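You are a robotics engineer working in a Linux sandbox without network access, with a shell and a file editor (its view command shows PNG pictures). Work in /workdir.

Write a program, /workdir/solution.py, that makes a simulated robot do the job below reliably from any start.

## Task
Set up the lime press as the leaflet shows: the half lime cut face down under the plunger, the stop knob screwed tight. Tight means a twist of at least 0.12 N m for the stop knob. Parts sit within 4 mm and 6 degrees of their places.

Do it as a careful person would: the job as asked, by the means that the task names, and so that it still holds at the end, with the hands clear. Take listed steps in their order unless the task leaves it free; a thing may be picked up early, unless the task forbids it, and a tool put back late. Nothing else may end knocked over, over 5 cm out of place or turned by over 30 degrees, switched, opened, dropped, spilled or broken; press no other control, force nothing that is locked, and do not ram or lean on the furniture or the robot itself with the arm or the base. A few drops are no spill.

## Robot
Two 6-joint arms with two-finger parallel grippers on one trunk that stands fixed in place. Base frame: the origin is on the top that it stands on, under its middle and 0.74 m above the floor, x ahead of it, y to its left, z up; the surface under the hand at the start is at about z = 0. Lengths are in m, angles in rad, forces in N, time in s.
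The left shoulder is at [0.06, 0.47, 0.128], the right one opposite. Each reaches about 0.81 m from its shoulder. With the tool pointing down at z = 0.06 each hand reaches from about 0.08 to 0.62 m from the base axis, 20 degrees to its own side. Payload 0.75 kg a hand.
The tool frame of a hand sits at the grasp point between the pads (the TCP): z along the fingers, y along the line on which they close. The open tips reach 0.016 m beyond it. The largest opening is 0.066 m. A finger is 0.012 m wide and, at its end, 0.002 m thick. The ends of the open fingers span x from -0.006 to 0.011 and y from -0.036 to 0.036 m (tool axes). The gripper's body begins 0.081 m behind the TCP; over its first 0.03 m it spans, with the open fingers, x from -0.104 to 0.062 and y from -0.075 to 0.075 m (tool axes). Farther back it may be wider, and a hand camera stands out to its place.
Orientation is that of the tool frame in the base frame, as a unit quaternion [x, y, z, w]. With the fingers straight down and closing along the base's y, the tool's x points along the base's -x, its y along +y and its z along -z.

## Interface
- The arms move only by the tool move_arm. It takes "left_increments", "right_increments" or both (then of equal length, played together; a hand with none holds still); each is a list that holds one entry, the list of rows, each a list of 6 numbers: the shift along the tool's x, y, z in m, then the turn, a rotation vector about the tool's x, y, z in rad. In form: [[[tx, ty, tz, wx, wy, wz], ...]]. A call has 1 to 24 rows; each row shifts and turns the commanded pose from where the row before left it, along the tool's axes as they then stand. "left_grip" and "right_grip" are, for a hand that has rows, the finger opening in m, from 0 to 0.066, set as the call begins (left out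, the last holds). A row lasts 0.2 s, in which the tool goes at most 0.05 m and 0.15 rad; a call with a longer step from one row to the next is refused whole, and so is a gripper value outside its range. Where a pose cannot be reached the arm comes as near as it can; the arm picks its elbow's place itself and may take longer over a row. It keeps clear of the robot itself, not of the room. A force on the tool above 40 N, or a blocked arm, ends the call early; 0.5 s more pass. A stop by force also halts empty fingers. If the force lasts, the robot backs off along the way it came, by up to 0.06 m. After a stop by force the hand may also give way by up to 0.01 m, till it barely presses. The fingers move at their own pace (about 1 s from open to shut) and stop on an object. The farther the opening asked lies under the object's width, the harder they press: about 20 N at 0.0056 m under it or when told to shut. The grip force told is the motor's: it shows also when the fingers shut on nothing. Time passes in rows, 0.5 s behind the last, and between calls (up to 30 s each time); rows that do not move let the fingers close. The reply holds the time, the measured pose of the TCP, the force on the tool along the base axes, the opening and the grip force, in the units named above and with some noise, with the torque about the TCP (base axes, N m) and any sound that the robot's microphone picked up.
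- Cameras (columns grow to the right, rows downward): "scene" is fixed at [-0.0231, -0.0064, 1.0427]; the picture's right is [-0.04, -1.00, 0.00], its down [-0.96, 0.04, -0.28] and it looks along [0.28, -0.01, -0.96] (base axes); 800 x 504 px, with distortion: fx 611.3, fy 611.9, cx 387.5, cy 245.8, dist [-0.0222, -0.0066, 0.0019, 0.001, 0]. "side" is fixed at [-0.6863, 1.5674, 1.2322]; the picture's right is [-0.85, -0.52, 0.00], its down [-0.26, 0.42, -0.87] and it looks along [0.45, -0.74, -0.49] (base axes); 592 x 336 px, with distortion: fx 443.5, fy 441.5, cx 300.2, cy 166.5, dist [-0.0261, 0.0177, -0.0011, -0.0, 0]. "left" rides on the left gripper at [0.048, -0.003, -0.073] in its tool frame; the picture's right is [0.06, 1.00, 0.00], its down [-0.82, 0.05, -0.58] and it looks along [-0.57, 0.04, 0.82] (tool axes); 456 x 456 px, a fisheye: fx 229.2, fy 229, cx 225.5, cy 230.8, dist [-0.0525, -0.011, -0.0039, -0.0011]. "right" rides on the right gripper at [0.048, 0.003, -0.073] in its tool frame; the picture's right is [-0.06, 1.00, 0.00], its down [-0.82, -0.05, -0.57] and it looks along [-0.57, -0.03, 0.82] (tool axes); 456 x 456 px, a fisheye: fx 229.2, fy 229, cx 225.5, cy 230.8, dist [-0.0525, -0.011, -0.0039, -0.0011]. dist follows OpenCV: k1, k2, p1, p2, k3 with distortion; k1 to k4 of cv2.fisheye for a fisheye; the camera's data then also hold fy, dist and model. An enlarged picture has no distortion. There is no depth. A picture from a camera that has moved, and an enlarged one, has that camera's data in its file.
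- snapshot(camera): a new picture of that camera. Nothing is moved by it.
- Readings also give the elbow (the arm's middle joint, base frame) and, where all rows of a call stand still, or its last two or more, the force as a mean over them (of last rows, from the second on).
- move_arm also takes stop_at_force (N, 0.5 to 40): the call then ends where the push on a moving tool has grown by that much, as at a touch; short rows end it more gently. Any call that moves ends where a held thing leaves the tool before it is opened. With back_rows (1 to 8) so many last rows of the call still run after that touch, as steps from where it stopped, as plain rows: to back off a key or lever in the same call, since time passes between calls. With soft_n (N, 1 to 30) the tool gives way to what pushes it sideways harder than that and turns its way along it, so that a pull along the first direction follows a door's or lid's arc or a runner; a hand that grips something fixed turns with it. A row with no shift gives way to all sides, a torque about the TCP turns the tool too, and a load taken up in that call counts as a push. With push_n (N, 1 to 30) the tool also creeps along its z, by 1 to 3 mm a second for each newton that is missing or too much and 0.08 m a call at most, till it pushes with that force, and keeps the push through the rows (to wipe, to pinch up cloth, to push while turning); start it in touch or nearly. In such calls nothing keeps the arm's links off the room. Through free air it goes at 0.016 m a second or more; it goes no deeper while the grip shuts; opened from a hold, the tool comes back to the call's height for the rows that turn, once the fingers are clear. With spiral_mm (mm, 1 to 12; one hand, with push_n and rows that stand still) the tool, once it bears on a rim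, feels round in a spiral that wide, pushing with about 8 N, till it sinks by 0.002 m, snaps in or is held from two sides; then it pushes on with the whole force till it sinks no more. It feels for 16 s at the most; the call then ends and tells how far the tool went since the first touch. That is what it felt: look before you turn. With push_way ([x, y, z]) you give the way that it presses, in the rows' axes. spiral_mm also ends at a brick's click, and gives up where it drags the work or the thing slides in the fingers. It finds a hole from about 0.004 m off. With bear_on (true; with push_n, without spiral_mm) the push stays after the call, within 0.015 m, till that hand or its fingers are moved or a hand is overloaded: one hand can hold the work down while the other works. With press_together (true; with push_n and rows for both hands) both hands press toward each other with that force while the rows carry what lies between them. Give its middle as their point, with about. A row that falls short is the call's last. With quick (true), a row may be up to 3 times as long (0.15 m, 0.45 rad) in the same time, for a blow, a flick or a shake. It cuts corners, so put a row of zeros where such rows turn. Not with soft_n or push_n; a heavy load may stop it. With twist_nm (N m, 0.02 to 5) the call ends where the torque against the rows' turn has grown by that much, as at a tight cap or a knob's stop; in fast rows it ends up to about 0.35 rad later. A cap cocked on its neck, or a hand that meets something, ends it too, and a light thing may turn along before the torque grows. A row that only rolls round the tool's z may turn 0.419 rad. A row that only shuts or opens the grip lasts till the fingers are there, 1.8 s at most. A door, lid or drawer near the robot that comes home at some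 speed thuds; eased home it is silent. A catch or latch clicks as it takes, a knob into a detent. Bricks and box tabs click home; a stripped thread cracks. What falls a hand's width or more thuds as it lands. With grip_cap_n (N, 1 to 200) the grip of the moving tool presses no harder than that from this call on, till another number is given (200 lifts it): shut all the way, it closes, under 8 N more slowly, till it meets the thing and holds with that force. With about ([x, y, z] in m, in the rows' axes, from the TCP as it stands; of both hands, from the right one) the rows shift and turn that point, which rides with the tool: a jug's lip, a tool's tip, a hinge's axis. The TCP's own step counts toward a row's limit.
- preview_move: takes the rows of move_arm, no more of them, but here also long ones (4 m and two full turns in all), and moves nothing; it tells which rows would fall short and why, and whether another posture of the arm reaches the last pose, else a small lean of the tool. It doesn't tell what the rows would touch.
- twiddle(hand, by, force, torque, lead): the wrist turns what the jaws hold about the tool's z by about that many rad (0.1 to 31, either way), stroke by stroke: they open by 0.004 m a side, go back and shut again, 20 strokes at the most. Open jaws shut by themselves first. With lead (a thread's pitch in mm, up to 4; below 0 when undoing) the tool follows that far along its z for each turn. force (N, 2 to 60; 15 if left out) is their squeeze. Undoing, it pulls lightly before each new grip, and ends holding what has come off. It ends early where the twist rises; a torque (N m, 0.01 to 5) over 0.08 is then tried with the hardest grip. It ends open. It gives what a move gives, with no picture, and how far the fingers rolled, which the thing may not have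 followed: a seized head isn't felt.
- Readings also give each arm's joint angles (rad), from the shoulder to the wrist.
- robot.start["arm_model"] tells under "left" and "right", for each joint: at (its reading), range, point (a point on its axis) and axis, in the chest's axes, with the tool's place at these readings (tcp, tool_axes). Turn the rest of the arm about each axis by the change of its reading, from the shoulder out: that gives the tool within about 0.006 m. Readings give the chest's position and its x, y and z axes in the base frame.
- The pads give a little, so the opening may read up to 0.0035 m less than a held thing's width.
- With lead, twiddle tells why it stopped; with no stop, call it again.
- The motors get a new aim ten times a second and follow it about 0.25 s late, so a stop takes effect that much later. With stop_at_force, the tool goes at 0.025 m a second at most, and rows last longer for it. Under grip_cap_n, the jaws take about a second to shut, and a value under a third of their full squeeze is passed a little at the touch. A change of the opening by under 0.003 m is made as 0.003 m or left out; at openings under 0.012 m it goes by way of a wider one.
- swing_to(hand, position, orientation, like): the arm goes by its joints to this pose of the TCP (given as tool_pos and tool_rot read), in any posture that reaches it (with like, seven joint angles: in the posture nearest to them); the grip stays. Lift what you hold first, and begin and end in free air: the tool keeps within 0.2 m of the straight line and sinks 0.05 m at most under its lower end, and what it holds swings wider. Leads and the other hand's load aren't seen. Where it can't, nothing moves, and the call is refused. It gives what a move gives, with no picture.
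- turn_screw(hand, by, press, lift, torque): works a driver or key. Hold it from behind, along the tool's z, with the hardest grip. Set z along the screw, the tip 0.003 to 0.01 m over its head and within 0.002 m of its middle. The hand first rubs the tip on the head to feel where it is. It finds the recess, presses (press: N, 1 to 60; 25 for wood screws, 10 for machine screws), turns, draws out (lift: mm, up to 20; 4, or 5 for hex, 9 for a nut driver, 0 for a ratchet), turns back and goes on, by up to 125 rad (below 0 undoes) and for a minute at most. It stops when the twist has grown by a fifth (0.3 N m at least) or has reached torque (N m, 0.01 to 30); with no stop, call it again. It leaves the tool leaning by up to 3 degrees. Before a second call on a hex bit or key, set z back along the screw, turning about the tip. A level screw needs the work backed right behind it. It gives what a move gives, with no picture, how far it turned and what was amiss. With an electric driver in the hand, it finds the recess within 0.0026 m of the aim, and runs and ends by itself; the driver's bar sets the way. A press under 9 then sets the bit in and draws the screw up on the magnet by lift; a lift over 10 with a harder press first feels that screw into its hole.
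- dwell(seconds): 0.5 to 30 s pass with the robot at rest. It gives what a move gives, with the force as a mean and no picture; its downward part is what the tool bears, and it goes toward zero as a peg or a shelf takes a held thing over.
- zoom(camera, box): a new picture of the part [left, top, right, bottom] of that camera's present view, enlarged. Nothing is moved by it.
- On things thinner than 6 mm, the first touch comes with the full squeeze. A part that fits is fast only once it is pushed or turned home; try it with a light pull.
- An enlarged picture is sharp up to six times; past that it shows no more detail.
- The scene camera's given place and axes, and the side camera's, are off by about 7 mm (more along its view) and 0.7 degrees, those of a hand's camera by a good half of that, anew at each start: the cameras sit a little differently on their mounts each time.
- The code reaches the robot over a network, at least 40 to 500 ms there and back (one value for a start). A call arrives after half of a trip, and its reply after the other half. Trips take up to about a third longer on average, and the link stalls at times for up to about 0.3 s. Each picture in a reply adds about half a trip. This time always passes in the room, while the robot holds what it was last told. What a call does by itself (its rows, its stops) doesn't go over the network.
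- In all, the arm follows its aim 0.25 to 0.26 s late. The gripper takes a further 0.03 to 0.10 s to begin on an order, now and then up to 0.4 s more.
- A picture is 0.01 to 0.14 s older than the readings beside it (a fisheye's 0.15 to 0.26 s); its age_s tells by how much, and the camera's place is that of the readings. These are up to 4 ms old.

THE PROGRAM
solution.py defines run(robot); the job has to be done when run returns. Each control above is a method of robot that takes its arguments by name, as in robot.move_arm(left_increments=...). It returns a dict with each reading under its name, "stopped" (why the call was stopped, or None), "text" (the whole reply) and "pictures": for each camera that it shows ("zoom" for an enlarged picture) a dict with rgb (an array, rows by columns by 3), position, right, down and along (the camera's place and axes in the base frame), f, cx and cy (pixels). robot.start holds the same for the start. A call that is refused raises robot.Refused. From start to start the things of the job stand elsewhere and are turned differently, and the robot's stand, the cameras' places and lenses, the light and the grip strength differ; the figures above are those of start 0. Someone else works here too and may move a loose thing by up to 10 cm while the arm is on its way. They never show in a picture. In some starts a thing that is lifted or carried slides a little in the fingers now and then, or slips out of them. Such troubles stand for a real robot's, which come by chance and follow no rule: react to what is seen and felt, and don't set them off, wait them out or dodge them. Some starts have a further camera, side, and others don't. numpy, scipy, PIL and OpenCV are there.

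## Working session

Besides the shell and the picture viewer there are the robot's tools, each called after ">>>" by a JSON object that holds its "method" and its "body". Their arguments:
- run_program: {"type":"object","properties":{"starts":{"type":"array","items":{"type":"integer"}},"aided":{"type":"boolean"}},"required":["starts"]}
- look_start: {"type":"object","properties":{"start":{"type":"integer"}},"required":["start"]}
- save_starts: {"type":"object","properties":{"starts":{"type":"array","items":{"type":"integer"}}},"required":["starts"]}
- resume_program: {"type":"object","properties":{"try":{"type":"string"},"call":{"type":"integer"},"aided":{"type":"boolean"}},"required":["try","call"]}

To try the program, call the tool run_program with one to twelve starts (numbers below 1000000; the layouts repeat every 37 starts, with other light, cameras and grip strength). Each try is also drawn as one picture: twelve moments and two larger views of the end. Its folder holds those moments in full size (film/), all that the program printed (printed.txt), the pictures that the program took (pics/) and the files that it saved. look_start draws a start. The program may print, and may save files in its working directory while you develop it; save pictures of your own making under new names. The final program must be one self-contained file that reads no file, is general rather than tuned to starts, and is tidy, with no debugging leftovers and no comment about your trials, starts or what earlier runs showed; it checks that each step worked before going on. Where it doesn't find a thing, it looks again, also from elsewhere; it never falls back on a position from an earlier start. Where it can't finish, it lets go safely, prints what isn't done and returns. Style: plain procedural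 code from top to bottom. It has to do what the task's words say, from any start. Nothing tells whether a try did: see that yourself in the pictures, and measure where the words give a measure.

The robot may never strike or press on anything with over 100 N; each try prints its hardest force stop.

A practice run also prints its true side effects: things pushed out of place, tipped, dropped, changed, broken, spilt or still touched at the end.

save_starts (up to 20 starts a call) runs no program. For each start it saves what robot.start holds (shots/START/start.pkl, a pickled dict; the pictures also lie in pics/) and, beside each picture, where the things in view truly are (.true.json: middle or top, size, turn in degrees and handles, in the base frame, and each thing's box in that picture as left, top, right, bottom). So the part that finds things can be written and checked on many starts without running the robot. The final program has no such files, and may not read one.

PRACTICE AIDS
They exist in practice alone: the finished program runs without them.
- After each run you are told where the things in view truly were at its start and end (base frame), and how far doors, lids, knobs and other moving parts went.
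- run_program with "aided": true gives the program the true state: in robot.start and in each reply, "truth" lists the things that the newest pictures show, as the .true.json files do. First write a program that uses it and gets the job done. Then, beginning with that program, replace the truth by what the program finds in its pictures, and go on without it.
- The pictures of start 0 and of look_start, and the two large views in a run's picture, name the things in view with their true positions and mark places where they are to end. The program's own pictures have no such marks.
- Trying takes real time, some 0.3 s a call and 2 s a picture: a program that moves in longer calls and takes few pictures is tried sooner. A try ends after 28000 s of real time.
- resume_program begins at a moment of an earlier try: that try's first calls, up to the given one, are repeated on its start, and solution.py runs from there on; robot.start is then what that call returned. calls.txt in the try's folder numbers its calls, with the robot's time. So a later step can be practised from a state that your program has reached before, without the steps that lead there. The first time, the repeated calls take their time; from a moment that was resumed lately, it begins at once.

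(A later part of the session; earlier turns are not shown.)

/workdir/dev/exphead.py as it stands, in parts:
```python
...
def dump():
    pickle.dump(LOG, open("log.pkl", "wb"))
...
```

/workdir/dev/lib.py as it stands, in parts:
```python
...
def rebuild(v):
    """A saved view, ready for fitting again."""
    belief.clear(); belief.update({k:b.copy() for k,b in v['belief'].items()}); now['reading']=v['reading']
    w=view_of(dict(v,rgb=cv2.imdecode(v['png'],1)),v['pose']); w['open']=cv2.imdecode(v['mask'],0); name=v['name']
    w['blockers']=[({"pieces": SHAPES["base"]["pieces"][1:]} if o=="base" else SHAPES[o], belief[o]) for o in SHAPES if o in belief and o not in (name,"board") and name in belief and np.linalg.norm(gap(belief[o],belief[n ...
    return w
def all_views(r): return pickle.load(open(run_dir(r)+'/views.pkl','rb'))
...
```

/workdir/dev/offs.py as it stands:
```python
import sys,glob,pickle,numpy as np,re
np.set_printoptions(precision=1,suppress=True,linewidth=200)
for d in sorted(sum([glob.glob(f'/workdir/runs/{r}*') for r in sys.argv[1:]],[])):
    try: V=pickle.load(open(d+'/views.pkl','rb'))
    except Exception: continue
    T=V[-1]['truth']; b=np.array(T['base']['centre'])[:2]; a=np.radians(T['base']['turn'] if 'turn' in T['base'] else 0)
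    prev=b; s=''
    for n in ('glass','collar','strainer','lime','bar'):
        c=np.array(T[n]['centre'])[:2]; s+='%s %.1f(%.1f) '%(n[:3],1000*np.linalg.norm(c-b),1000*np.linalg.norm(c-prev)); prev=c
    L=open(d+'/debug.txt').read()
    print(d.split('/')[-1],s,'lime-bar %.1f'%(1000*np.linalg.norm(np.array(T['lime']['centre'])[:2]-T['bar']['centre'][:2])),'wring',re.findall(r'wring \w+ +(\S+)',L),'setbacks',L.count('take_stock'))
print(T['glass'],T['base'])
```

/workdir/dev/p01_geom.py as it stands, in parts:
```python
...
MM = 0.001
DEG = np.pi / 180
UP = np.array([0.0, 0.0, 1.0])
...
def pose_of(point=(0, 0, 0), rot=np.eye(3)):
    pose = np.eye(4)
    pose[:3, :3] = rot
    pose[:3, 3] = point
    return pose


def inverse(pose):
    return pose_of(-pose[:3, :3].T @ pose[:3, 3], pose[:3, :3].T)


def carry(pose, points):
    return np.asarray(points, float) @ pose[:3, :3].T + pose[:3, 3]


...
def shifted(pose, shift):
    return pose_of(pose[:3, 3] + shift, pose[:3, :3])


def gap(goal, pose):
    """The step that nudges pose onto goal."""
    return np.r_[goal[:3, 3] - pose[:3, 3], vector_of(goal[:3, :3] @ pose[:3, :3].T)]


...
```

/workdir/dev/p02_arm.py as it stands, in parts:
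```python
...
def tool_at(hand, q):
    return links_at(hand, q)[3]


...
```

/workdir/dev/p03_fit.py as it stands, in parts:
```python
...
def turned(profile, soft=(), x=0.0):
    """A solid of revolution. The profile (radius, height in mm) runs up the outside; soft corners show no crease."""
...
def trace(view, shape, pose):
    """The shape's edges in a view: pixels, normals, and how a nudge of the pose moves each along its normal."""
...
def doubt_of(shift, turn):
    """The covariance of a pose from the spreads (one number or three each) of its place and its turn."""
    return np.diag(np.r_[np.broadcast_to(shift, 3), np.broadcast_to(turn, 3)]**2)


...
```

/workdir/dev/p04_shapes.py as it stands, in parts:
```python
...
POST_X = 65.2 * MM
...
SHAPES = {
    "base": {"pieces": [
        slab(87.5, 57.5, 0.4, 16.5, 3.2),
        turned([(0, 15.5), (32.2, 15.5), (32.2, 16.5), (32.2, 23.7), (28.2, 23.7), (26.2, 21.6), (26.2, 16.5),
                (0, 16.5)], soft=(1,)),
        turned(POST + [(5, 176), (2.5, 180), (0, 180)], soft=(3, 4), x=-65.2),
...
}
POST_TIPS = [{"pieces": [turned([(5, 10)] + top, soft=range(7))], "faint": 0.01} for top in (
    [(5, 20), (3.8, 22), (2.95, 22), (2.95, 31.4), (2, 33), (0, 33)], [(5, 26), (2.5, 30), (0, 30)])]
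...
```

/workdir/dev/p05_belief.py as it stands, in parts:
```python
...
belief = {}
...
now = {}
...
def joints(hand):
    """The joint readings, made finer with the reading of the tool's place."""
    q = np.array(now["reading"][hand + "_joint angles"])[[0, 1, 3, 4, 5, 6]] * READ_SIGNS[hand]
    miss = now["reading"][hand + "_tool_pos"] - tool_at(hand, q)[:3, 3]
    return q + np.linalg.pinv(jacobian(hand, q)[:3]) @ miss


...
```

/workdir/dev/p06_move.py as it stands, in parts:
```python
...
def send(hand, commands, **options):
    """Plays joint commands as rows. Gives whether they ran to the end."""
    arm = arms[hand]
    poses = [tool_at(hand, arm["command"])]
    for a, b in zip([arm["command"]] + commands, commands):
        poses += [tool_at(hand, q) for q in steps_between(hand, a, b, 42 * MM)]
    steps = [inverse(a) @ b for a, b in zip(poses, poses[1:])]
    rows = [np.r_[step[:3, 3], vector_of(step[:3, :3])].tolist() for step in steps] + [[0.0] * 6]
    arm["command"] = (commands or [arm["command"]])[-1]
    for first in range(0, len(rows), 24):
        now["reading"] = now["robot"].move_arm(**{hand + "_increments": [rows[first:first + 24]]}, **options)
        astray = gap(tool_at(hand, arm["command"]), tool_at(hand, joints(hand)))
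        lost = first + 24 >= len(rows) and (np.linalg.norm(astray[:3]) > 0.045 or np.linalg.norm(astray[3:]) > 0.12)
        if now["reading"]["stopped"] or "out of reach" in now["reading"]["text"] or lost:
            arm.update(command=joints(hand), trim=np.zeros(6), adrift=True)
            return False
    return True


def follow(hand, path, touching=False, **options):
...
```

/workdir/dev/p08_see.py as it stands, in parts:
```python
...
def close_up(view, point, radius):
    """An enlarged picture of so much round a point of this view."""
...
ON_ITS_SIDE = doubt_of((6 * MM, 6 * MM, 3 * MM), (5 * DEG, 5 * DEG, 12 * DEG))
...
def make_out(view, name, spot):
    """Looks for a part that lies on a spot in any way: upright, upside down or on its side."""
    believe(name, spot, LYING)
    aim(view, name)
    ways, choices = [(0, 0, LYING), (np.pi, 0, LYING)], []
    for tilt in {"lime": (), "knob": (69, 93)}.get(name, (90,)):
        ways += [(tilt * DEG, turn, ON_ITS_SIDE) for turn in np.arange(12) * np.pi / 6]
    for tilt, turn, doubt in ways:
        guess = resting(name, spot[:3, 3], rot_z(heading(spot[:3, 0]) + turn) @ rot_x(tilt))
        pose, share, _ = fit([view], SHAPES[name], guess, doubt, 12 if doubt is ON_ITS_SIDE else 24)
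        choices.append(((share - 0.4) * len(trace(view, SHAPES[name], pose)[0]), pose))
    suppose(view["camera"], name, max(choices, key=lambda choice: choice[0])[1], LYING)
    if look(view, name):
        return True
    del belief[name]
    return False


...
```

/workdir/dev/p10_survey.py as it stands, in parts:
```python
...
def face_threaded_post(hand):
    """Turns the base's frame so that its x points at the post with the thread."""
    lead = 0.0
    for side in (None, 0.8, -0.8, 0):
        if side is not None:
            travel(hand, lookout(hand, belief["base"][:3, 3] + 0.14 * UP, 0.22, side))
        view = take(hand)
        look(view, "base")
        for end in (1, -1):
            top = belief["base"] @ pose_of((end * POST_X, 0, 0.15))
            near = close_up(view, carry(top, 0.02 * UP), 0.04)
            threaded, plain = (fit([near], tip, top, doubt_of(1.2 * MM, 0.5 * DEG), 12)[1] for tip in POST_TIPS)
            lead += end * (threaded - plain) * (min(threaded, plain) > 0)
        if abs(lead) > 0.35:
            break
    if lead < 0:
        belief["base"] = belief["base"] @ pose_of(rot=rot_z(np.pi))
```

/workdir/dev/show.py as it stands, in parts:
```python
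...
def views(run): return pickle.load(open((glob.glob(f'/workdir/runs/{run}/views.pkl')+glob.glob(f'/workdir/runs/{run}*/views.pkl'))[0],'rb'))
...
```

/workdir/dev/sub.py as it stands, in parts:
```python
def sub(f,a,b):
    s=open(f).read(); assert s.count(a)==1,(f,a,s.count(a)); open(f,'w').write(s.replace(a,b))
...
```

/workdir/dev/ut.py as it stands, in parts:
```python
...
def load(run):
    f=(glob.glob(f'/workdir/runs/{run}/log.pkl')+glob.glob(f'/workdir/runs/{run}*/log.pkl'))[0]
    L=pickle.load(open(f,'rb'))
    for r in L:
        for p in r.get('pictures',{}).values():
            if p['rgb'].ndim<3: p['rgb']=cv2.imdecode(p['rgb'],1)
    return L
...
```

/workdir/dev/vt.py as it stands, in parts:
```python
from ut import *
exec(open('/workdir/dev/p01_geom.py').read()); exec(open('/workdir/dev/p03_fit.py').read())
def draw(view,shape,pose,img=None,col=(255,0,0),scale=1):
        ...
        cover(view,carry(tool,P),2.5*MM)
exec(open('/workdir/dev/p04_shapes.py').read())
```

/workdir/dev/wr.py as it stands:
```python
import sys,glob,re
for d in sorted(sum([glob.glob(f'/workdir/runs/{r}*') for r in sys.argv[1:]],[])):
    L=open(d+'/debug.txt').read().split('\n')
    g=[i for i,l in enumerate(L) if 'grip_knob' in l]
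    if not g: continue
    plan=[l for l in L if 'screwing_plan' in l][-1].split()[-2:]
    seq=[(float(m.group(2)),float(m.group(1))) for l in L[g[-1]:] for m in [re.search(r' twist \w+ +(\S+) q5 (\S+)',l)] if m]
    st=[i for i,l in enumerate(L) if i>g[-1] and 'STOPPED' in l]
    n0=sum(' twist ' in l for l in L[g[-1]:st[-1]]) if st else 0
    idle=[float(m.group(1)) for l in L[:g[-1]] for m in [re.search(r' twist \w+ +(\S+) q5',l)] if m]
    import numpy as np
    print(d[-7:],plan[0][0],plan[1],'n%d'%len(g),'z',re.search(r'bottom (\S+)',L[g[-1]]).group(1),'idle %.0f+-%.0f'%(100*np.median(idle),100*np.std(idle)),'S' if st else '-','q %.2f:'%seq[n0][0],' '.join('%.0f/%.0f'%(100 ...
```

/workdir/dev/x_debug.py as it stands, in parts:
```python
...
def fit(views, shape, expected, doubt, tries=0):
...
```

View /workdir/pics/a.png

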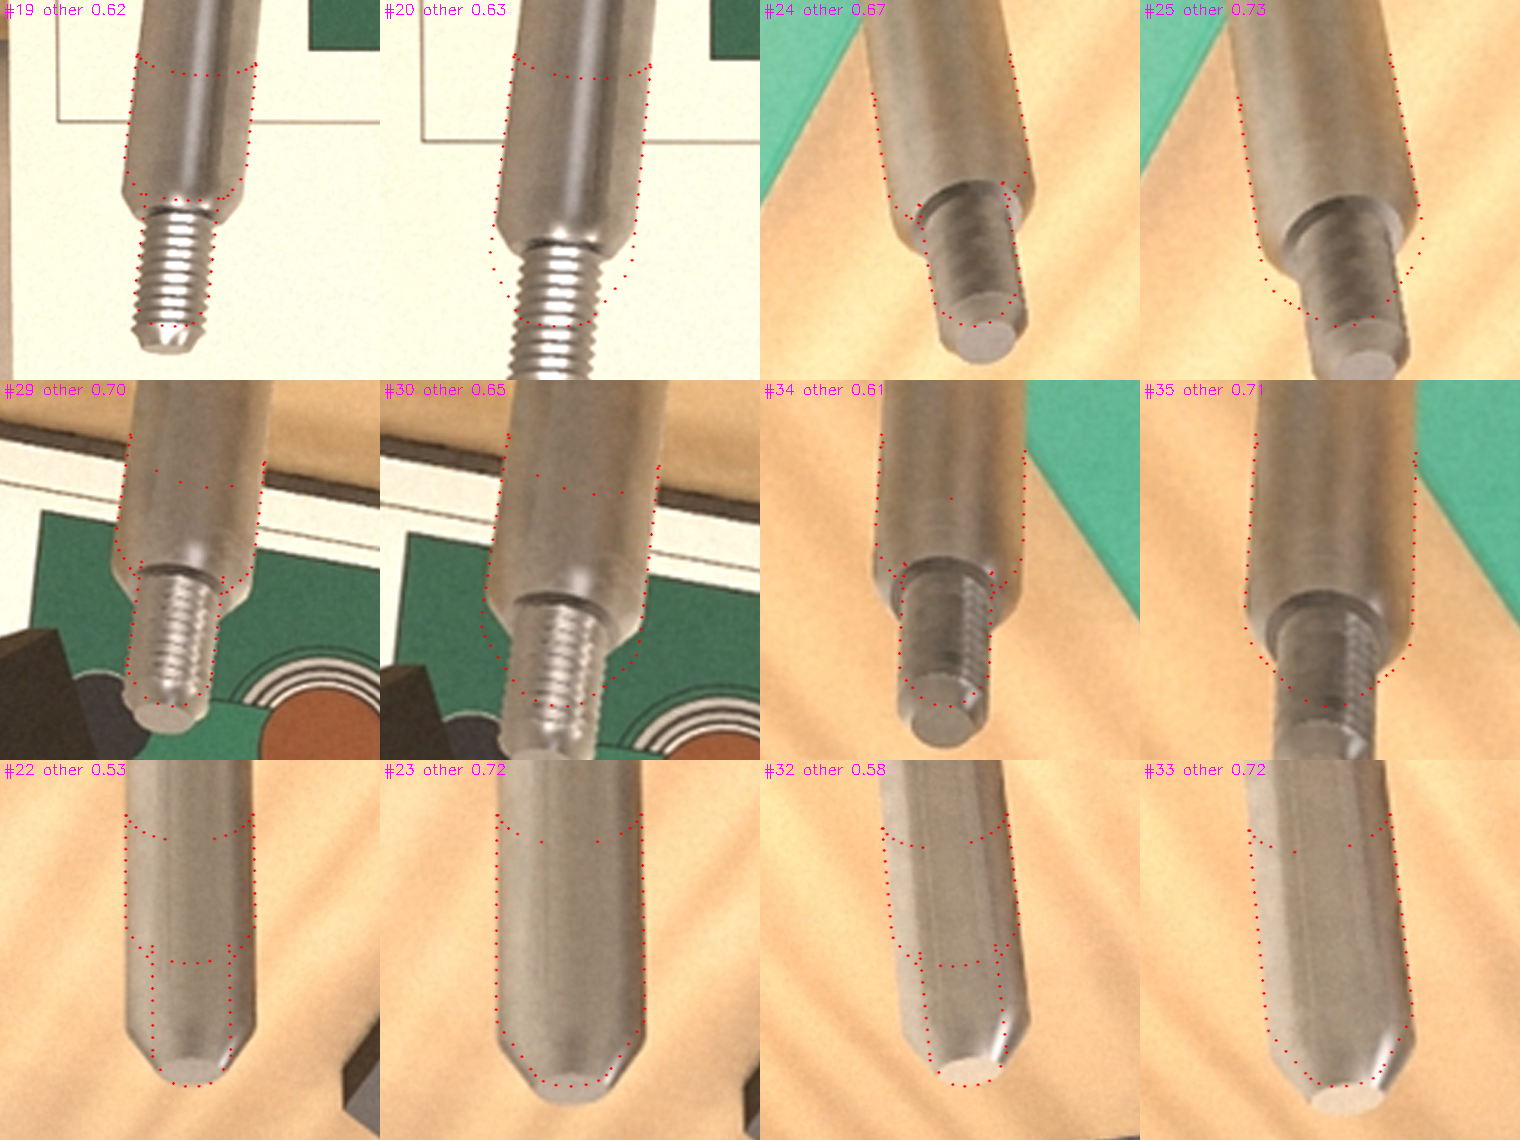

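```bash
cd /workdir/dev && cat > pt.py <<'E'
from lib import *
import sys
C=[]
for d in sorted(glob.glob('/workdir/runs/03[256]_*')):
    V=pickle.load(open(d+'/views.pkl','rb'))
    idx=[i for i,v in enumerate(V) if v['name']=='other']
    if not idx: continue
    B=V[idx[-1]+1]['belief']['base']; B0=V[idx[0]]['belief']['base']
    for i in idx[::2]:
        v=V[i]
        thr=(carry(inverse(B),v['expected'][:3,3])[0]>0)
        C.append((d[-7:],i,thr,v))
pickle.dump(C,open('/tmp/posts.pkl','wb')); print(len(C))
E
python3 pt.py; cat > pt2.py <<'E'
from lib import *
C=pickle.load(open('/tmp/posts.pkl','rb'))
out={}
for run,i,thr,v in C:
    w=rebuild(v)
    r=[fit([w],tip,v['expected'],doubt_of((1.2*MM,1.2*MM,3*MM),0.5*DEG),24) for tip in POST_TIPS]
    if min(r[0][1],r[1][1])==0: continue
    k=0 if thr else 1
    out.setdefault(run,[]).append('%s %+.2f z%+.1f'%('T' if thr else 'p',r[k][1]-r[1-k][1],gap(r[k][0],v['expected'])[2]/MM))
for k,v in out.items(): print(k,' | '.join(v))
E
time python3 pt2.py
```

```text
78
start10 p +0.26 z+2.3 | T +0.16 z+2.1 | p +0.28 z+2.2 | T -0.15 z+2.0
start12 T +0.24 z+0.8 | p +0.17 z+0.7
start16 T +0.20 z+0.2 | p +0.34 z+0.4
start50 p +0.31 z+3.3 | T -0.02 z+3.7 | p +0.30 z+2.2 | T +0.00 z+1.5
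start51 p +0.24 z+1.8 | T +0.12 z+1.2
start52 p +0.26 z+0.9 | T -0.09 z+1.8
start54 p +0.14 z+1.8 | T -0.09 z+2.3 | p +0.39 z+2.6 | T +0.13 z+2.1 | p +0.26 z+2.2 | T +0.05 z+1.5
start55 p +0.23 z+1.1 | T +0.07 z+1.7 | p +0.38 z+2.3 | T +0.06 z+2.3
start56 T +0.08 z+1.6 | p +0.32 z+1.8
start57 p +0.20 z+1.1 | T +0.07 z+0.9
start58 T -0.05 z+1.3 | p +0.29 z+0.9
start59 p +0.33 z+1.9 | T -0.02 z+1.9
start60 p +0.39 z+0.6 | T +0.03 z+0.6
start61 T +0.04 z-0.0 | p +0.33 z+0.8
start62 p +0.16 z+2.5 | T +0.12 z+2.0 | p +0.43 z+1.8 | T +0.07 z+1.7
start63 p +0.33 z-0.2 | T +0.04 z-0.5
start64 p +0.10 z+1.0 | T +0.03 z+0.8
start65 T -0.05 z+1.2 | p +0.26 z+0.8
start66 T +0.15 z+1.0 | p +0.27 z+0.4
start69 T -0.01 z+1.8 | p +0.38 z+2.1 | T +0.16 z+0.8 | p +0.41 z+0.7
start70 p +0.28 z+1.6 | T -0.03 z+1.5 | p +0.29 z+1.3 | T +0.12 z+0.7
start71 p +0.19 z+2.2 | T +0.08 z+1.7
start72 T +0.04 z+2.9 | p +0.33 z+2.3 | T +0.06 z+2.7 | T -0.15 z+0.8 | p +0.10 z+0.4 | T +0.10 z+3.0
start73 T -0.09 z+1.0 | p +0.32 z+0.8 | T -0.10 z+1.0 | p +0.40 z+1.3
start74 p +0.35 z+2.7 | T +0.06 z+3.3
start77 p +0.34 z+2.7 | T +0.02 z+2.6 | p +0.32 z+1.4 | T +0.24 z+1.4
real	0m17.666s
user	0m17.716s
sys	0m0.155s
```

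```bash
cd /workdir/dev && cat > pt2.py <<'E'
from lib import *
C=pickle.load(open('/tmp/posts.pkl','rb'))
W=[(run,thr,rebuild(v),v) for run,i,thr,v in C]
for z0,dz,sz,faint,base in ((10,0,1.2,.01,None),(10,1.5,1.5,.01,0.5),(10,1.5,2,.01,0.5),(10,1.5,2,.02,0.5),(10,1.5,2,.03,0.5),(16,1.5,2,.02,0.5),(16,1.5,1.5,.02,0.3)):
    TIPS=[{"pieces": [turned([(5, z0)] + top, soft=range(7))], "faint": faint} for top in (
    [(5, 20), (3.8, 22), (2.95, 22), (2.95, 31.4), (2, 33), (0, 33)], [(5, 26), (2.5, 30), (0, 30)])]
    T,P=[],[]
    for run,thr,w,v in W:
        e=shifted(v['expected'],dz*MM*UP)
        r=[fit([w],tip,e,doubt_of((1.2*MM,1.2*MM,sz*MM),0.5*DEG),24) for tip in TIPS]
        if min(r[0][1],r[1][1])==0: continue
        s=[100*x[1] if base is None else (x[1]-base)*len(trace(w,tip,x[0])[0]) for x,tip in zip(r,TIPS)]
        (T if thr else P).append(s[0]-s[1])
    T,P=np.array(T),np.array(P)
    print(z0,dz,sz,faint,base,'T %.1f+-%.1f min %s | P %.1f+-%.1f max %s | sep %.2f'%(T.mean(),T.std(),np.sort(T)[:3],P.mean(),P.std(),np.sort(P)[-3:],(T.mean()-P.mean())/(T.std()+P.std())))
E
time python3 pt2.py
```

```text
10 0 1.2 0.01 None T 10.1+-10.3 min [-10.9  -7.5  -6. ] | P -26.3+-10.5 max [-10.8  -8.5  -5.7] | sep 1.75
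10 1.5 1.5 0.01 0.5 T 12.6+-5.6 min [1.7 2.5 4.1] | P -18.3+-5.8 max [-8.4 -8.1 -4.7] | sep 2.72
10 1.5 2 0.01 0.5 T 11.4+-5.4 min [-1.9  2.3  2.9] | P -17.2+-5.5 max [-7.5 -6.9 -4.5] | sep 2.64
10 1.5 2 0.02 0.5 T 12.3+-4.9 min [1.7 3.4 5. ] | P -18.8+-5.8 max [-8.5 -8.5 -5.4] | sep 2.91
10 1.5 2 0.03 0.5 T 12.7+-4.6 min [4.7 5.6 5.6] | P -19.4+-5.9 max [-10.1  -9.4  -5.4] | sep 3.07
16 1.5 2 0.02 0.5 T 11.3+-3.6 min [4.2 5.7 5.8] | P -22.9+-7.2 max [-12.   -7.9  -5.4] | sep 3.15
16 1.5 1.5 0.02 0.3 T 16.7+-5.0 min [7.7 8.5 8.9] | P -21.2+-6.3 max [-10.5  -9.8  -2.3] | sep 3.34
real	2m1.725s
user	1m59.585s
sys	0m2.655s
```

```bash
cd /workdir/dev && cat sub.py && python3 - <<'E'
from sub import *
sub('p04_shapes.py','''POST_TIPS = [{"pieces": [turned([(5, 10)] + top, soft=range(7))], "faint": 0.01} for top in (''','''POST_TIPS = [{"pieces": [turned([(5, 16)] + top, soft=range(7))], "faint": 0.03} for top in (''')
sub('p10_survey.py','''            top = belief["base"] @ pose_of((end * POST_X, 0, 0.15))
            near = close_up(view, carry(top, 0.02 * UP), 0.04)
            threaded, plain = (fit([near], tip, top, doubt_of(1.2 * MM, 0.5 * DEG), 12)[1] for tip in POST_TIPS)
            lead += end * (threaded - plain) * (min(threaded, plain) > 0)
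        if abs(lead) > 0.35:
''','''            top = belief["base"] @ pose_of((end * POST_X, 0, 0.1515))
            near = close_up(view, carry(top, 0.02 * UP), 0.04)
            threaded, plain = (support(near, tip, top, doubt_of(1.5 * MM, 0.5 * DEG), 24)[0] for tip in POST_TIPS)
            lead += end * (threaded - plain)
        if abs(lead) > 25:
''')
sub('p08_see.py','''        pose, share, _ = fit([view], SHAPES[name], guess, doubt, 12 if doubt is ON_ITS_SIDE else 24)
        choices.append(((share - 0.4) * len(trace(view, SHAPES[name], pose)[0]), pose))
''','''        choices.append(support(view, SHAPES[name], guess, doubt, 12 if doubt is ON_ITS_SIDE else 24))
''')
s=open('p03_fit.py').read()
s+='''

def support(view, shape, expected, doubt, tries):
    """How much of the best fit's outline speaks for it rather than against it, and that fit's pose."""
    pose, share, _ = fit([view], shape, expected, doubt, tries)
    return (share - 0.4) * len(trace(view, shape, pose)[0]), pose
'''
open('p03_fit.py','w').write(s)
sub('p06_move.py','''        now["reading"] = now["robot"].move_arm(**{hand + "_increments": [rows[first:first + 24]]}, **options)
        astray = gap(tool_at(hand, arm["command"]), tool_at(hand, joints(hand)))
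        lost = first + 24 >= len(rows) and (np.linalg.norm(astray[:3]) > 0.045 or np.linalg.norm(astray[3:]) > 0.12)
        if now["reading"]["stopped"] or "out of reach" in now["reading"]["text"] or lost:
''','''        try:
            now["reading"] = now["robot"].move_arm(**{hand + "_increments": [rows[first:first + 24]]}, **options)
            halted = now["reading"]["stopped"] or "out of reach" in now["reading"]["text"]
        except now["robot"].Refused:
            halted = True
        astray = gap(tool_at(hand, arm["command"]), tool_at(hand, joints(hand)))
        lost = first + 24 >= len(rows) and (np.linalg.norm(astray[:3]) > 0.045 or np.linalg.norm(astray[3:]) > 0.12)
        if halted or lost:
''')
E
cat > pt2.py <<'E'
from lib import *
C=pickle.load(open('/tmp/posts.pkl','rb'))
out={}
for run,i,thr,v in C:
    w=rebuild(v); e=shifted(v['expected'],1.5*MM*UP)
    a,b=(support(w,tip,e,doubt_of(1.5*MM,0.5*DEG),24)[0] for tip in POST_TIPS)
    out.setdefault(run,[]).append('%s %+.0f'%('T' if thr else 'p',(a-b)*(1 if thr else -1)))
for k,v in out.items(): print(k,' | '.join(v))
E
python3 pt2.py; python3 build.py x_debug.py
```

```text
def sub(f,a,b):
    s=open(f).read(); assert s.count(a)==1,(f,a,s.count(a)); open(f,'w').write(s.replace(a,b))
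def between(f,a,b,new):
    s=open(f).read(); i=s.index(a); j=s.index(b,i) if b else len(s); open(f,'w').write(s[:i]+new+s[j:])
start10 p +15 | T +23 | p +15 | T +8
start12 T +7 | p +22
start16 T +10 | p +30
start50 p +24 | T +11 | p +32 | T +20
start51 p +19 | T +20
start52 p +26 | T +7
start54 p +11 | T +6 | p +34 | T +15 | p +21 | T +8
start55 p +20 | T +10 | p +34 | T +15
start56 T +22 | p +27
start57 p +12 | T +14
start58 T +8 | p +28
start59 p +24 | T +8
start60 p +15 | T +13
start61 T +15 | p +26
start62 p +15 | T +19 | p +34 | T +16
start63 p +25 | T +15
start64 p +12 | T +14
start65 T +10 | p +28
start66 T +19 | p +24
start69 T +12 | p +27 | T +17 | p +27
start70 p +21 | T +15 | p +23 | T +5
start71 p +20 | T +18
start72 p +5 | T +13 | p +33 | T +12 | p -0 | T +15 | p +29 | T +14
start73 T +15 | p +21 | T +11 | p +28
start74 p +26 | T +15
start77 p +17 | T +15 | p +35 | T +21
1839 lines
```

>>> {"method": "run_program", "body": {"starts": [68,77,72,73,74,59,78,79,80,81,82,83], "aided": true}}

```text
start 68: the program ran to its end; ended at 1089 s after 537 calls; force stops 0; side effects: none; picture: runs/040_start68/film.png
truly, at the start (base frame, m): lime press base middle [0.197, 0.036, 0.092], turned 49.0 degrees; juice glass middle [0.133, -0.242, 0.035], turned -3.0 degrees; drip collar middle [0.257, -0.317, 0.021], turned 65.0 degrees; pip strainer middle [0.177, -0.145, 0.019], turned -135.0 degrees; half lime middle [0.234, -0.429, 0.013], turned -70.0 degrees; plunger bar middle [0.363, -0.159, 0.042], turned 81.0 degrees; stop knob middle [0.268, -0.224, 0.024], turned -148.0 degrees; press board middle [0.266, -0.237, 0.005], turned -83.0 degrees; lime press leaflet middle [0.536, 0.112, 0.133], turned -87.0 degrees
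truly, at the end (base frame, m): lime press base middle [0.197, 0.036, 0.092], turned 49.0 degrees; juice glass middle [0.197, 0.036, 0.048], turned -56.0 degrees; drip collar middle [0.197, 0.035, 0.082], turned 77.0 degrees; pip strainer middle [0.198, 0.036, 0.095], turned -110.0 degrees; half lime middle [0.197, 0.037, 0.112], turned 153.0 degrees; plunger bar middle [0.197, 0.035, 0.157], turned 49.0 degrees; stop knob middle [0.24, 0.084, 0.186], turned -77.0 degrees; press board middle [0.266, -0.236, 0.005], turned -83.0 degrees

start 77: the program ran to its end; ended at 1229 s after 608 calls; force stops 0; side effects: none; picture: runs/040_start77/film.png
truly, at the start (base frame, m): lime press base middle [0.33, 0.038, 0.092], turned -33.0 degrees; juice glass middle [0.19, -0.107, 0.03], turned 7.0 degrees; drip collar middle [0.328, -0.358, 0.021], turned 114.0 degrees; pip strainer middle [0.234, -0.428, 0.009], turned 19.0 degrees; half lime middle [0.191, -0.26, 0.013], turned -178.0 degrees; plunger bar middle [0.403, -0.172, 0.042], turned 180.0 degrees; stop knob middle [0.374, -0.275, 0.024], turned 54.0 degrees; press board middle [0.345, -0.271, 0.005], turned -92.0 degrees
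truly, at the end (base frame, m): lime press base middle [0.349, 0.035, 0.092], turned -27.0 degrees; juice glass middle [0.35, 0.034, 0.048], turned 52.0 degrees; drip collar middle [0.351, 0.034, 0.082], turned 51.0 degrees; pip strainer middle [0.351, 0.035, 0.095], turned -86.0 degrees; half lime middle [0.35, 0.037, 0.112], turned 126.0 degrees; plunger bar middle [0.349, 0.035, 0.157], turned 152.0 degrees; stop knob middle [0.407, 0.005, 0.186], turned 139.0 degrees; press board middle [0.345, -0.271, 0.005], turned -92.0 degrees

start 72: the program ran to its end; ended at 1388 s after 621 calls; force stops 0; side effects: none; picture: runs/040_start72/film.png
truly, at the start (base frame, m): lime press base middle [0.291, 0.084, 0.092], turned -92.0 degrees; juice glass middle [0.181, -0.158, 0.03], turned -65.0 degrees; drip collar middle [0.397, -0.111, 0.021], turned 60.0 degrees; pip strainer middle [0.168, -0.06, 0.009], turned 97.0 degrees; half lime middle [0.24, -0.33, 0.018], turned 152.0 degrees; plunger bar middle [0.485, -0.248, 0.038], turned 5.0 degrees; stop knob middle [0.358, -0.202, 0.024], turned -112.0 degrees; press board middle [0.344, -0.184, 0.005], turned -93.0 degrees; lime press leaflet middle [0.585, 0.142, 0.133], turned -90.0 degrees
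truly, at the end (base frame, m): lime press base middle [0.205, 0.032, 0.092], turned -61.0 degrees; juice glass middle [0.204, 0.031, 0.048], turned -38.0 degrees; drip collar middle [0.203, 0.03, 0.082], turned 106.0 degrees; pip strainer middle [0.202, 0.029, 0.095], turned -164.0 degrees; half lime middle [0.204, 0.03, 0.112], turned -16.0 degrees; plunger bar middle [0.206, 0.032, 0.157], turned 119.0 degrees; stop knob middle [0.237, -0.025, 0.186], turned -91.0 degrees; press board middle [0.344, -0.184, 0.005], turned -93.0 degrees

start 73: the program ran to its end; ended at 1127 s after 571 calls; force stops 0; side effects: none; picture: runs/040_start73/film.png
truly, at the start (base frame, m): lime press base middle [0.265, 0.083, 0.092], turned 40.0 degrees; juice glass middle [0.292, -0.283, 0.04], turned -96.0 degrees; drip collar middle [0.209, -0.176, 0.011], turned -10.0 degrees; pip strainer middle [0.222, -0.363, 0.009], turned 0.0 degrees; half lime middle [0.262, -0.07, 0.023], turned -177.0 degrees; plunger bar middle [0.486, -0.198, 0.038], turned 59.0 degrees; stop knob middle [0.363, -0.209, 0.024], turned -29.0 degrees; press board middle [0.35, -0.191, 0.005], turned -91.0 degrees; lime press leaflet middle [0.584, 0.169, 0.133], turned -93.0 degrees
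truly, at the end (base frame, m): lime press base middle [0.265, 0.083, 0.092], turned 40.0 degrees; juice glass middle [0.264, 0.084, 0.048], turned 75.0 degrees; drip collar middle [0.263, 0.085, 0.082], turned 121.0 degrees; pip strainer middle [0.262, 0.084, 0.095], turned -9.0 degrees; half lime middle [0.265, 0.084, 0.112], turned -149.0 degrees; plunger bar middle [0.265, 0.083, 0.157], turned 40.0 degrees; stop knob middle [0.315, 0.125, 0.186], turned 47.0 degrees

start 74: the program ran to its end; ended at 1020 s after 527 calls; force stops 0; side effects: none; picture: runs/040_start74/film.png
truly, at the start (base frame, m): lime press base middle [0.293, 0.068, 0.092], turned -179.0 degrees; juice glass middle [0.244, -0.386, 0.03], turned 170.0 degrees; drip collar middle [0.202, -0.191, 0.012], turned 78.0 degrees; pip strainer middle [0.439, -0.089, 0.019], turned 27.0 degrees; half lime middle [0.314, -0.122, 0.023], turned 68.0 degrees; plunger bar middle [0.506, -0.23, 0.037], turned -37.0 degrees; stop knob middle [0.347, -0.209, 0.024], turned 38.0 degrees; press board middle [0.334, -0.208, 0.005], turned -91.0 degrees; lime press leaflet middle [0.607, 0.156, 0.133], turned -90.0 degrees
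truly, at the end (base frame, m): lime press base middle [0.293, 0.068, 0.092], turned -179.0 degrees; juice glass middle [0.294, 0.068, 0.048], turned -14.0 degrees; drip collar middle [0.294, 0.068, 0.082], turned 169.0 degrees; pip strainer middle [0.294, 0.069, 0.095], turned -25.0 degrees; half lime middle [0.295, 0.068, 0.112], turned 154.0 degrees; plunger bar middle [0.294, 0.067, 0.157], turned 1.0 degrees; stop knob middle [0.228, 0.067, 0.186], turned 90.0 degrees; press board middle [0.335, -0.207, 0.005], turned -92.0 degrees

start 59: the program ran to its end; ended at 1012 s after 501 calls; force stops 0; side effects: none; picture: runs/040_start59/film.png
truly, at the start (base frame, m): lime press base middle [0.286, 0.013, 0.092], turned -8.0 degrees; juice glass middle [0.406, -0.111, 0.03], turned -39.0 degrees; drip collar middle [0.347, -0.451, 0.016], turned -43.0 degrees; pip strainer middle [0.176, -0.212, 0.009], turned 83.0 degrees; half lime middle [0.226, -0.306, 0.013], turned 178.0 degrees; plunger bar middle [0.448, -0.289, 0.042], turned -84.0 degrees; stop knob middle [0.37, -0.274, 0.024], turned -84.0 degrees; press board middle [0.361, -0.302, 0.005], turned -89.0 degrees
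truly, at the end (base frame, m): lime press base middle [0.293, 0.026, 0.092], turned 2.0 degrees; juice glass middle [0.293, 0.027, 0.048], turned 53.0 degrees; drip collar middle [0.293, 0.027, 0.082], turned 7.0 degrees; pip strainer middle [0.292, 0.027, 0.095], turned 85.0 degrees; half lime middle [0.291, 0.026, 0.112], turned 144.0 degrees; plunger bar middle [0.294, 0.026, 0.157], turned -178.0 degrees; stop knob middle [0.358, 0.028, 0.186], turned -38.0 degrees; press board middle [0.361, -0.302, 0.005], turned -89.0 degrees

start 78: the program ran to its end; ended at 1129 s after 482 calls; force stops 0; side effects: none; picture: runs/040_start78/film.png
truly, at the start (base frame, m): lime press base middle [0.206, -0.048, 0.092], turned 21.0 degrees; juice glass middle [0.372, -0.179, 0.035], turned 64.0 degrees; drip collar middle [0.193, -0.325, 0.021], turned -162.0 degrees; pip strainer middle [0.259, -0.522, 0.009], turned 178.0 degrees; half lime middle [0.341, -0.417, 0.023], turned -91.0 degrees; plunger bar middle [0.449, -0.4, 0.036], turned -106.0 degrees; stop knob middle [0.318, -0.329, 0.024], turned -112.0 degrees; press board middle [0.301, -0.339, 0.005], turned -87.0 degrees
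truly, at the end (base frame, m): lime press base middle [0.223, -0.069, 0.092], turned 2.0 degrees; juice glass middle [0.222, -0.069, 0.048], turned 140.0 degrees; drip collar middle [0.222, -0.069, 0.082], turned 141.0 degrees; pip strainer middle [0.223, -0.069, 0.095], turned -156.0 degrees; half lime middle [0.223, -0.068, 0.112], turned -42.0 degrees; plunger bar middle [0.223, -0.069, 0.157], turned -178.0 degrees; stop knob middle [0.288, -0.066, 0.186], turned -55.0 degrees; press board middle [0.301, -0.339, 0.005], turned -87.0 degrees

start 79: the program ran to its end; ended at 1138 s after 510 calls; force stops 0; side effects: none; picture: runs/040_start79/film.png
truly, at the start (base frame, m): lime press base middle [0.259, -0.041, 0.092], turned 107.0 degrees; juice glass middle [0.285, -0.409, 0.04], turned 170.0 degrees; drip collar middle [0.385, -0.404, 0.021], turned -85.0 degrees; pip strainer middle [0.194, -0.385, 0.01], turned 16.0 degrees; half lime middle [0.26, -0.204, 0.023], turned 89.0 degrees; plunger bar middle [0.462, -0.305, 0.04], turned 11.0 degrees; stop knob middle [0.34, -0.34, 0.024], turned 89.0 degrees; press board middle [0.329, -0.295, 0.005], turned -91.0 degrees
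truly, at the end (base frame, m): lime press base middle [0.259, -0.04, 0.092], turned 107.0 degrees; juice glass middle [0.258, -0.04, 0.048], turned -84.0 degrees; drip collar middle [0.259, -0.041, 0.082], turned -33.0 degrees; pip strainer middle [0.259, -0.04, 0.095], turned -35.0 degrees; half lime middle [0.258, -0.04, 0.112], turned 105.0 degrees; plunger bar middle [0.258, -0.041, 0.157], turned 107.0 degrees; stop knob middle [0.24, 0.022, 0.186], turned 79.0 degrees; press board middle [0.329, -0.295, 0.005], turned -91.0 degrees

start 80: the program ran to its end; ended at 1041 s after 482 calls; force stops 0; side effects: none; picture: runs/040_start80/film.png
truly, at the start (base frame, m): lime press base middle [0.25, 0.061, 0.092], turned -20.0 degrees; juice glass middle [0.319, -0.126, 0.04], turned -75.0 degrees; drip collar middle [0.298, -0.377, 0.011], turned -144.0 degrees; pip strainer middle [0.217, -0.242, 0.019], turned -12.0 degrees; half lime middle [0.404, 0.03, 0.013], turned 65.0 degrees; plunger bar middle [0.465, -0.211, 0.038], turned -19.0 degrees; stop knob middle [0.315, -0.221, 0.024], turned -144.0 degrees; press board middle [0.309, -0.192, 0.005], turned -89.0 degrees; lime press leaflet middle [0.564, 0.154, 0.133], turned -91.0 degrees
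truly, at the end (base frame, m): lime press base middle [0.258, 0.071, 0.092], turned -12.0 degrees; juice glass middle [0.258, 0.07, 0.048], turned 16.0 degrees; drip collar middle [0.259, 0.072, 0.082], turned -30.0 degrees; pip strainer middle [0.259, 0.071, 0.095], turned 30.0 degrees; half lime middle [0.258, 0.071, 0.112], turned 91.0 degrees; plunger bar middle [0.258, 0.07, 0.157], turned -12.0 degrees; stop knob middle [0.322, 0.058, 0.186], turned 175.0 degrees; press board middle [0.309, -0.192, 0.005], turned -89.0 degrees

start 81: the program ran to its end; ended at 1005 s after 492 calls; force stops 0; side effects: none; picture: runs/040_start81/film.png
truly, at the start (base frame, m): lime press base middle [0.217, 0.018, 0.092], turned -174.0 degrees; juice glass middle [0.255, -0.428, 0.04], turned -67.0 degrees; drip collar middle [0.154, -0.305, 0.012], turned -82.0 degrees; pip strainer middle [0.274, -0.113, 0.009], turned 179.0 degrees; half lime middle [0.251, -0.209, 0.023], turned 117.0 degrees; plunger bar middle [0.421, -0.369, 0.038], turned -61.0 degrees; stop knob middle [0.314, -0.291, 0.024], turned -59.0 degrees; press board middle [0.286, -0.323, 0.005], turned -89.0 degrees
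truly, at the end (base frame, m): lime press base middle [0.216, 0.017, 0.092], turned -173.0 degrees; juice glass middle [0.215, 0.016, 0.048], turned 132.0 degrees; drip collar middle [0.214, 0.016, 0.082], turned -164.0 degrees; pip strainer middle [0.213, 0.017, 0.095], turned -114.0 degrees; half lime middle [0.214, 0.017, 0.112], turned 130.0 degrees; plunger bar middle [0.217, 0.017, 0.157], turned -173.0 degrees; stop knob middle [0.151, 0.009, 0.186], turned -19.0 degrees; press board middle [0.286, -0.324, 0.005], turned -89.0 degrees

start 82: the program ran to its end; ended at 1240 s after 655 calls; force stops 0; side effects: none; picture: runs/040_start82/film.png
truly, at the start (base frame, m): lime press base middle [0.204, 0.095, 0.092], turned -47.0 degrees; juice glass middle [0.353, -0.011, 0.03], turned -98.0 degrees; drip collar middle [0.157, -0.287, 0.016], turned 7.0 degrees; pip strainer middle [0.259, -0.336, 0.017], turned -30.0 degrees; half lime middle [0.318, -0.149, 0.023], turned 65.0 degrees; plunger bar middle [0.448, -0.186, 0.032], turned -81.0 degrees; stop knob middle [0.326, -0.213, 0.024], turned 11.0 degrees; lime press leaflet middle [0.562, 0.145, 0.133], turned -87.0 degrees; press board middle [0.285, -0.2, 0.005], turned -90.0 degrees
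truly, at the end (base frame, m): lime press base middle [0.204, 0.096, 0.092], turned -47.0 degrees; juice glass middle [0.204, 0.095, 0.048], turned -145.0 degrees; drip collar middle [0.204, 0.095, 0.082], turned -124.0 degrees; pip strainer middle [0.204, 0.096, 0.095], turned 122.0 degrees; half lime middle [0.204, 0.096, 0.112], turned -116.0 degrees; plunger bar middle [0.204, 0.095, 0.157], turned -47.0 degrees; stop knob middle [0.249, 0.048, 0.186], turned -8.0 degrees; press board middle [0.287, -0.198, 0.005], turned -90.0 degrees

start 83: the program ran to its end; ended at 1223 s after 563 calls; force stops 0; side effects: none; picture: runs/040_start83/film.png
truly, at the start (base frame, m): lime press base middle [0.237, 0.062, 0.092], turned 171.0 degrees; juice glass middle [0.368, -0.064, 0.03], turned 96.0 degrees; drip collar middle [0.219, -0.247, 0.021], turned 90.0 degrees; pip strainer middle [0.36, -0.361, 0.019], turned 17.0 degrees; half lime middle [0.167, -0.169, 0.02], turned 143.0 degrees; plunger bar middle [0.294, -0.165, 0.042], turned 96.0 degrees; stop knob middle [0.296, -0.292, 0.024], turned 90.0 degrees; press board middle [0.284, -0.247, 0.005], turned -90.0 degrees; lime press leaflet middle [0.543, 0.091, 0.133], turned -88.0 degrees
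truly, at the end (base frame, m): lime press base middle [0.237, 0.062, 0.092], turned 171.0 degrees; juice glass middle [0.237, 0.062, 0.048], turned -176.0 degrees; drip collar middle [0.237, 0.063, 0.082], turned -46.0 degrees; pip strainer middle [0.237, 0.063, 0.095], turned 85.0 degrees; half lime middle [0.239, 0.063, 0.112], turned 93.0 degrees; plunger bar middle [0.238, 0.062, 0.157], turned -9.0 degrees; stop knob middle [0.173, 0.073, 0.186], turned -142.0 degrees; press board middle [0.284, -0.247, 0.005], turned -90.0 degrees
```

```bash
cd /workdir/dev && python3 offs.py 040 | head -12; python3 wr.py 040; ./L 040_start72
```

```text
040_start59 gla 1.0(1.0) col 1.0(0.0) str 1.4(1.0) lim 2.0(1.4) bar 1.0(3.0)  lime-bar 3.0 wring ['0.158', '0.195'] setbacks 0
040_start68 gla 0.0(0.0) col 1.0(1.0) str 1.0(1.4) lim 1.0(1.4) bar 1.0(2.0)  lime-bar 2.0 wring ['0.422', '0.216'] setbacks 0
040_start72 gla 1.4(1.4) col 2.8(1.4) str 4.2(1.4) lim 2.2(2.2) bar 1.0(2.8)  lime-bar 2.8 wring ['-0.034', '0.197', '0.198'] setbacks 2
040_start73 gla 1.4(1.4) col 2.8(1.4) str 3.2(1.4) lim 1.0(3.0) bar 0.0(1.0)  lime-bar 1.0 wring ['0.144', '0.243'] setbacks 1
040_start74 gla 1.0(1.0) col 1.0(0.0) str 1.4(1.0) lim 2.0(1.4) bar 1.4(1.4)  lime-bar 1.4 wring ['0.196', '0.197'] setbacks 0
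040_start77 gla 1.4(1.4) col 2.2(1.0) str 2.0(1.0) lim 2.2(2.2) bar 0.0(2.2)  lime-bar 2.2 wring ['-0.112', '0.221', '0.197'] setbacks 2
040_start78 gla 1.0(1.0) col 1.0(0.0) str 0.0(1.0) lim 1.0(1.0) bar 0.0(1.0)  lime-bar 1.0 wring ['0.210', '0.175'] setbacks 0
040_start79 gla 1.0(1.0) col 1.0(1.4) str 0.0(1.0) lim 1.0(1.0) bar 1.4(1.0)  lime-bar 1.0 wring ['0.193', '0.196'] setbacks 0
040_start80 gla 1.0(1.0) col 1.4(2.2) str 1.0(1.0) lim 0.0(1.0) bar 1.0(1.0)  lime-bar 1.0 wring ['0.201', '0.215'] setbacks 0
040_start81 gla 1.4(1.4) col 2.2(1.0) str 3.0(1.4) lim 2.0(1.0) bar 1.0(3.0)  lime-bar 3.0 wring ['0.444', '0.525'] setbacks 0
040_start82 gla 1.0(1.0) col 1.0(0.0) str 1.0(0.0) lim 0.0(1.0) bar 1.0(1.0)  lime-bar 1.0 wring ['-0.003', '0.137', '0.213', '0.235'] setbacks 1
040_start83 gla 0.0(0.0) col 1.0(1.0) str 1.0(0.0) lim 2.2(2.0) bar 1.0(1.4)  lime-bar 1.4 wring ['0.424', '0.251'] setbacks 0
start59 l 5 n9 z 172.6 idle 6+-9 - q -2.58: 0/27
start68 l 0 n9 z 172.5 idle 4+-12 - q -2.61: 0/25
start72 r 0 n12 z 173.0 idle 4+-6 - q -2.54: 0/24
start73 l 0 n9 z 172.4 idle 4+-7 - q -2.59: 3/30 3/28
start74 l 0 n9 z 172.3 idle 5+-8 - q -2.65: 4/26 4/24
start77 l 17 n11 z 172.9 idle 6+-8 - q -2.57: 1/30
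start78 r 0 n9 z 172.6 idle 5+-9 - q -2.50: 1/19
start79 l 0 n9 z 172.5 idle 5+-8 - q -2.61: 4/23 8/24 11/26 11/24
start80 l 0 n9 z 172.4 idle 5+-7 - q -2.54: 1/25
start81 r 0 n9 z 172.6 idle 5+-13 - q -2.65: 1/55 2/60
start82 l 0 n10 z 173.0 idle 5+-9 - q -2.57: 4/30 5/28
start83 l 0 n9 z 172.9 idle 5+-11 - q -2.70: 1/28
  60.0 CHECKPOINT glass 26
 117.8 c49 is_seated glass True miss [ 0.3  1.2 -0.2] tilt 0.3 
 117.8 CHECKPOINT collar 49
 197.1 c76 is_seated collar True miss [-0.1  0.3  0. ] tilt 0.2 
 197.1 CHECKPOINT strainer 76
 253.3 c99 is_seated strainer True miss [-0.5 -0.3  0.2] tilt 0.5 
 253.3 CHECKPOINT lime 99
 333.7 c130 is_seated lime True miss [ 0.7 -0.3  1. ] tilt 0.1 
 333.7 CHECKPOINT bar 130
 397.1 c156 is_seated bar True miss [-0.   0.9  0.2] tilt 0.6 
 397.1 CHECKPOINT knob 156
 456.6 c188 is_seated knob True miss [-0.5  0.1 -0.3] tilt 0.0 
 456.6 CHECKPOINT screw 188
 456.6 c188 screwing_plan  left 0 
 518.1 c204 screwing_plan  left 0 
 530.9 c208 screwing_plan  left 0 
 537.3 c212 screwing_plan  left 0 
 591.4 c236 screwing_plan  left 0 
 649.4 c262 screwing_plan  left 0 
 710.6 c287 screwing_plan  left 0 
 778.2 c314 see_in_place left knob False  
 778.2 c314 grip_knob left False bottom 175.3 base [295.2  83.8] -95.0 
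 797.4 c320 tighten False  (15s)
 809.6 c327 see_in_place knob False  
 824.7 c332 is_seated knob True miss [ 0.   0.4 -1.9] tilt 0.1 
 824.7 CHECKPOINT screw2 333
 824.7 c333 screwing_plan  left 0 
 873.7 c346 screwing_plan  left 0 
 898.6 c352 screwing_plan  left 0 
 907.6 c357 screwing_plan  left 0 
 962.1 c381 screwing_plan  left 0 
1026.2 c408 screwing_plan  left 0 
1088.0 c435 screwing_plan  left 0 
1132.7 STOPPED move_arm stopped in row 14 (left hand): the held thing left the tool
1220.4 c530 wring left  -0.034 q5 2.45 lag 0.011 tool [267.9  21.4 202.6] 
1232.1 c535 see_in_place left knob False  
1232.1 c535 grip_knob left False bottom 175.3 base [279.1  80.1] -105.7 
1252.1 c542 tighten False  (16s)
1263.5 c549 is_seated knob True miss [-0.3  0.3 -4.5] tilt 0.0 
1263.5 CHECKPOINT screw3 550
1263.5 c550 screwing_plan  0 
1267.4 c551 screwing_plan  0 
1284.1 c556 screwing_plan  0 
1293.0 c561 screwing_plan  0 
1307.9 STOPPED move_arm stopped in row 3 (right hand): the torque grew by the amount asked
1335.5 c591 wring  0.197 q5 -2.47 lag 0.046 tool [244.1 -26.7 198.4] 
1338.7 c595 screwing_plan  0 
1369.5 c614 wring  0.198 q5 -2.54 lag 0.051 tool [244.6 -26.2 202.9] 
```

```bash
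cd /workdir/dev && cat > bm.py <<'E'
from lib import *
import sys
for r in sys.argv[1:]:
    V=all_views(r); last=None
    for i,v in enumerate(V):
        t=v['truth'].get('base')
        if t is None: continue
        c=np.r_[np.array(t['centre'][:2])/MM,t['turn']]
        if last is None or np.abs(c-last).max()>1.5:
            print(r,'#%d'%i,'t %.0f'%v['reading']['time'],v['name'],c); last=c
E
python3 bm.py 040_start72 040_start78
```

```text
Traceback (most recent call last):
  File "/workdir/dev/bm.py", line 8, in <module>
    c=np.r_[np.array(t['centre'][:2])/MM,t['turn']]
                                         ~^^^^^^^^
KeyError: 'turn'
```

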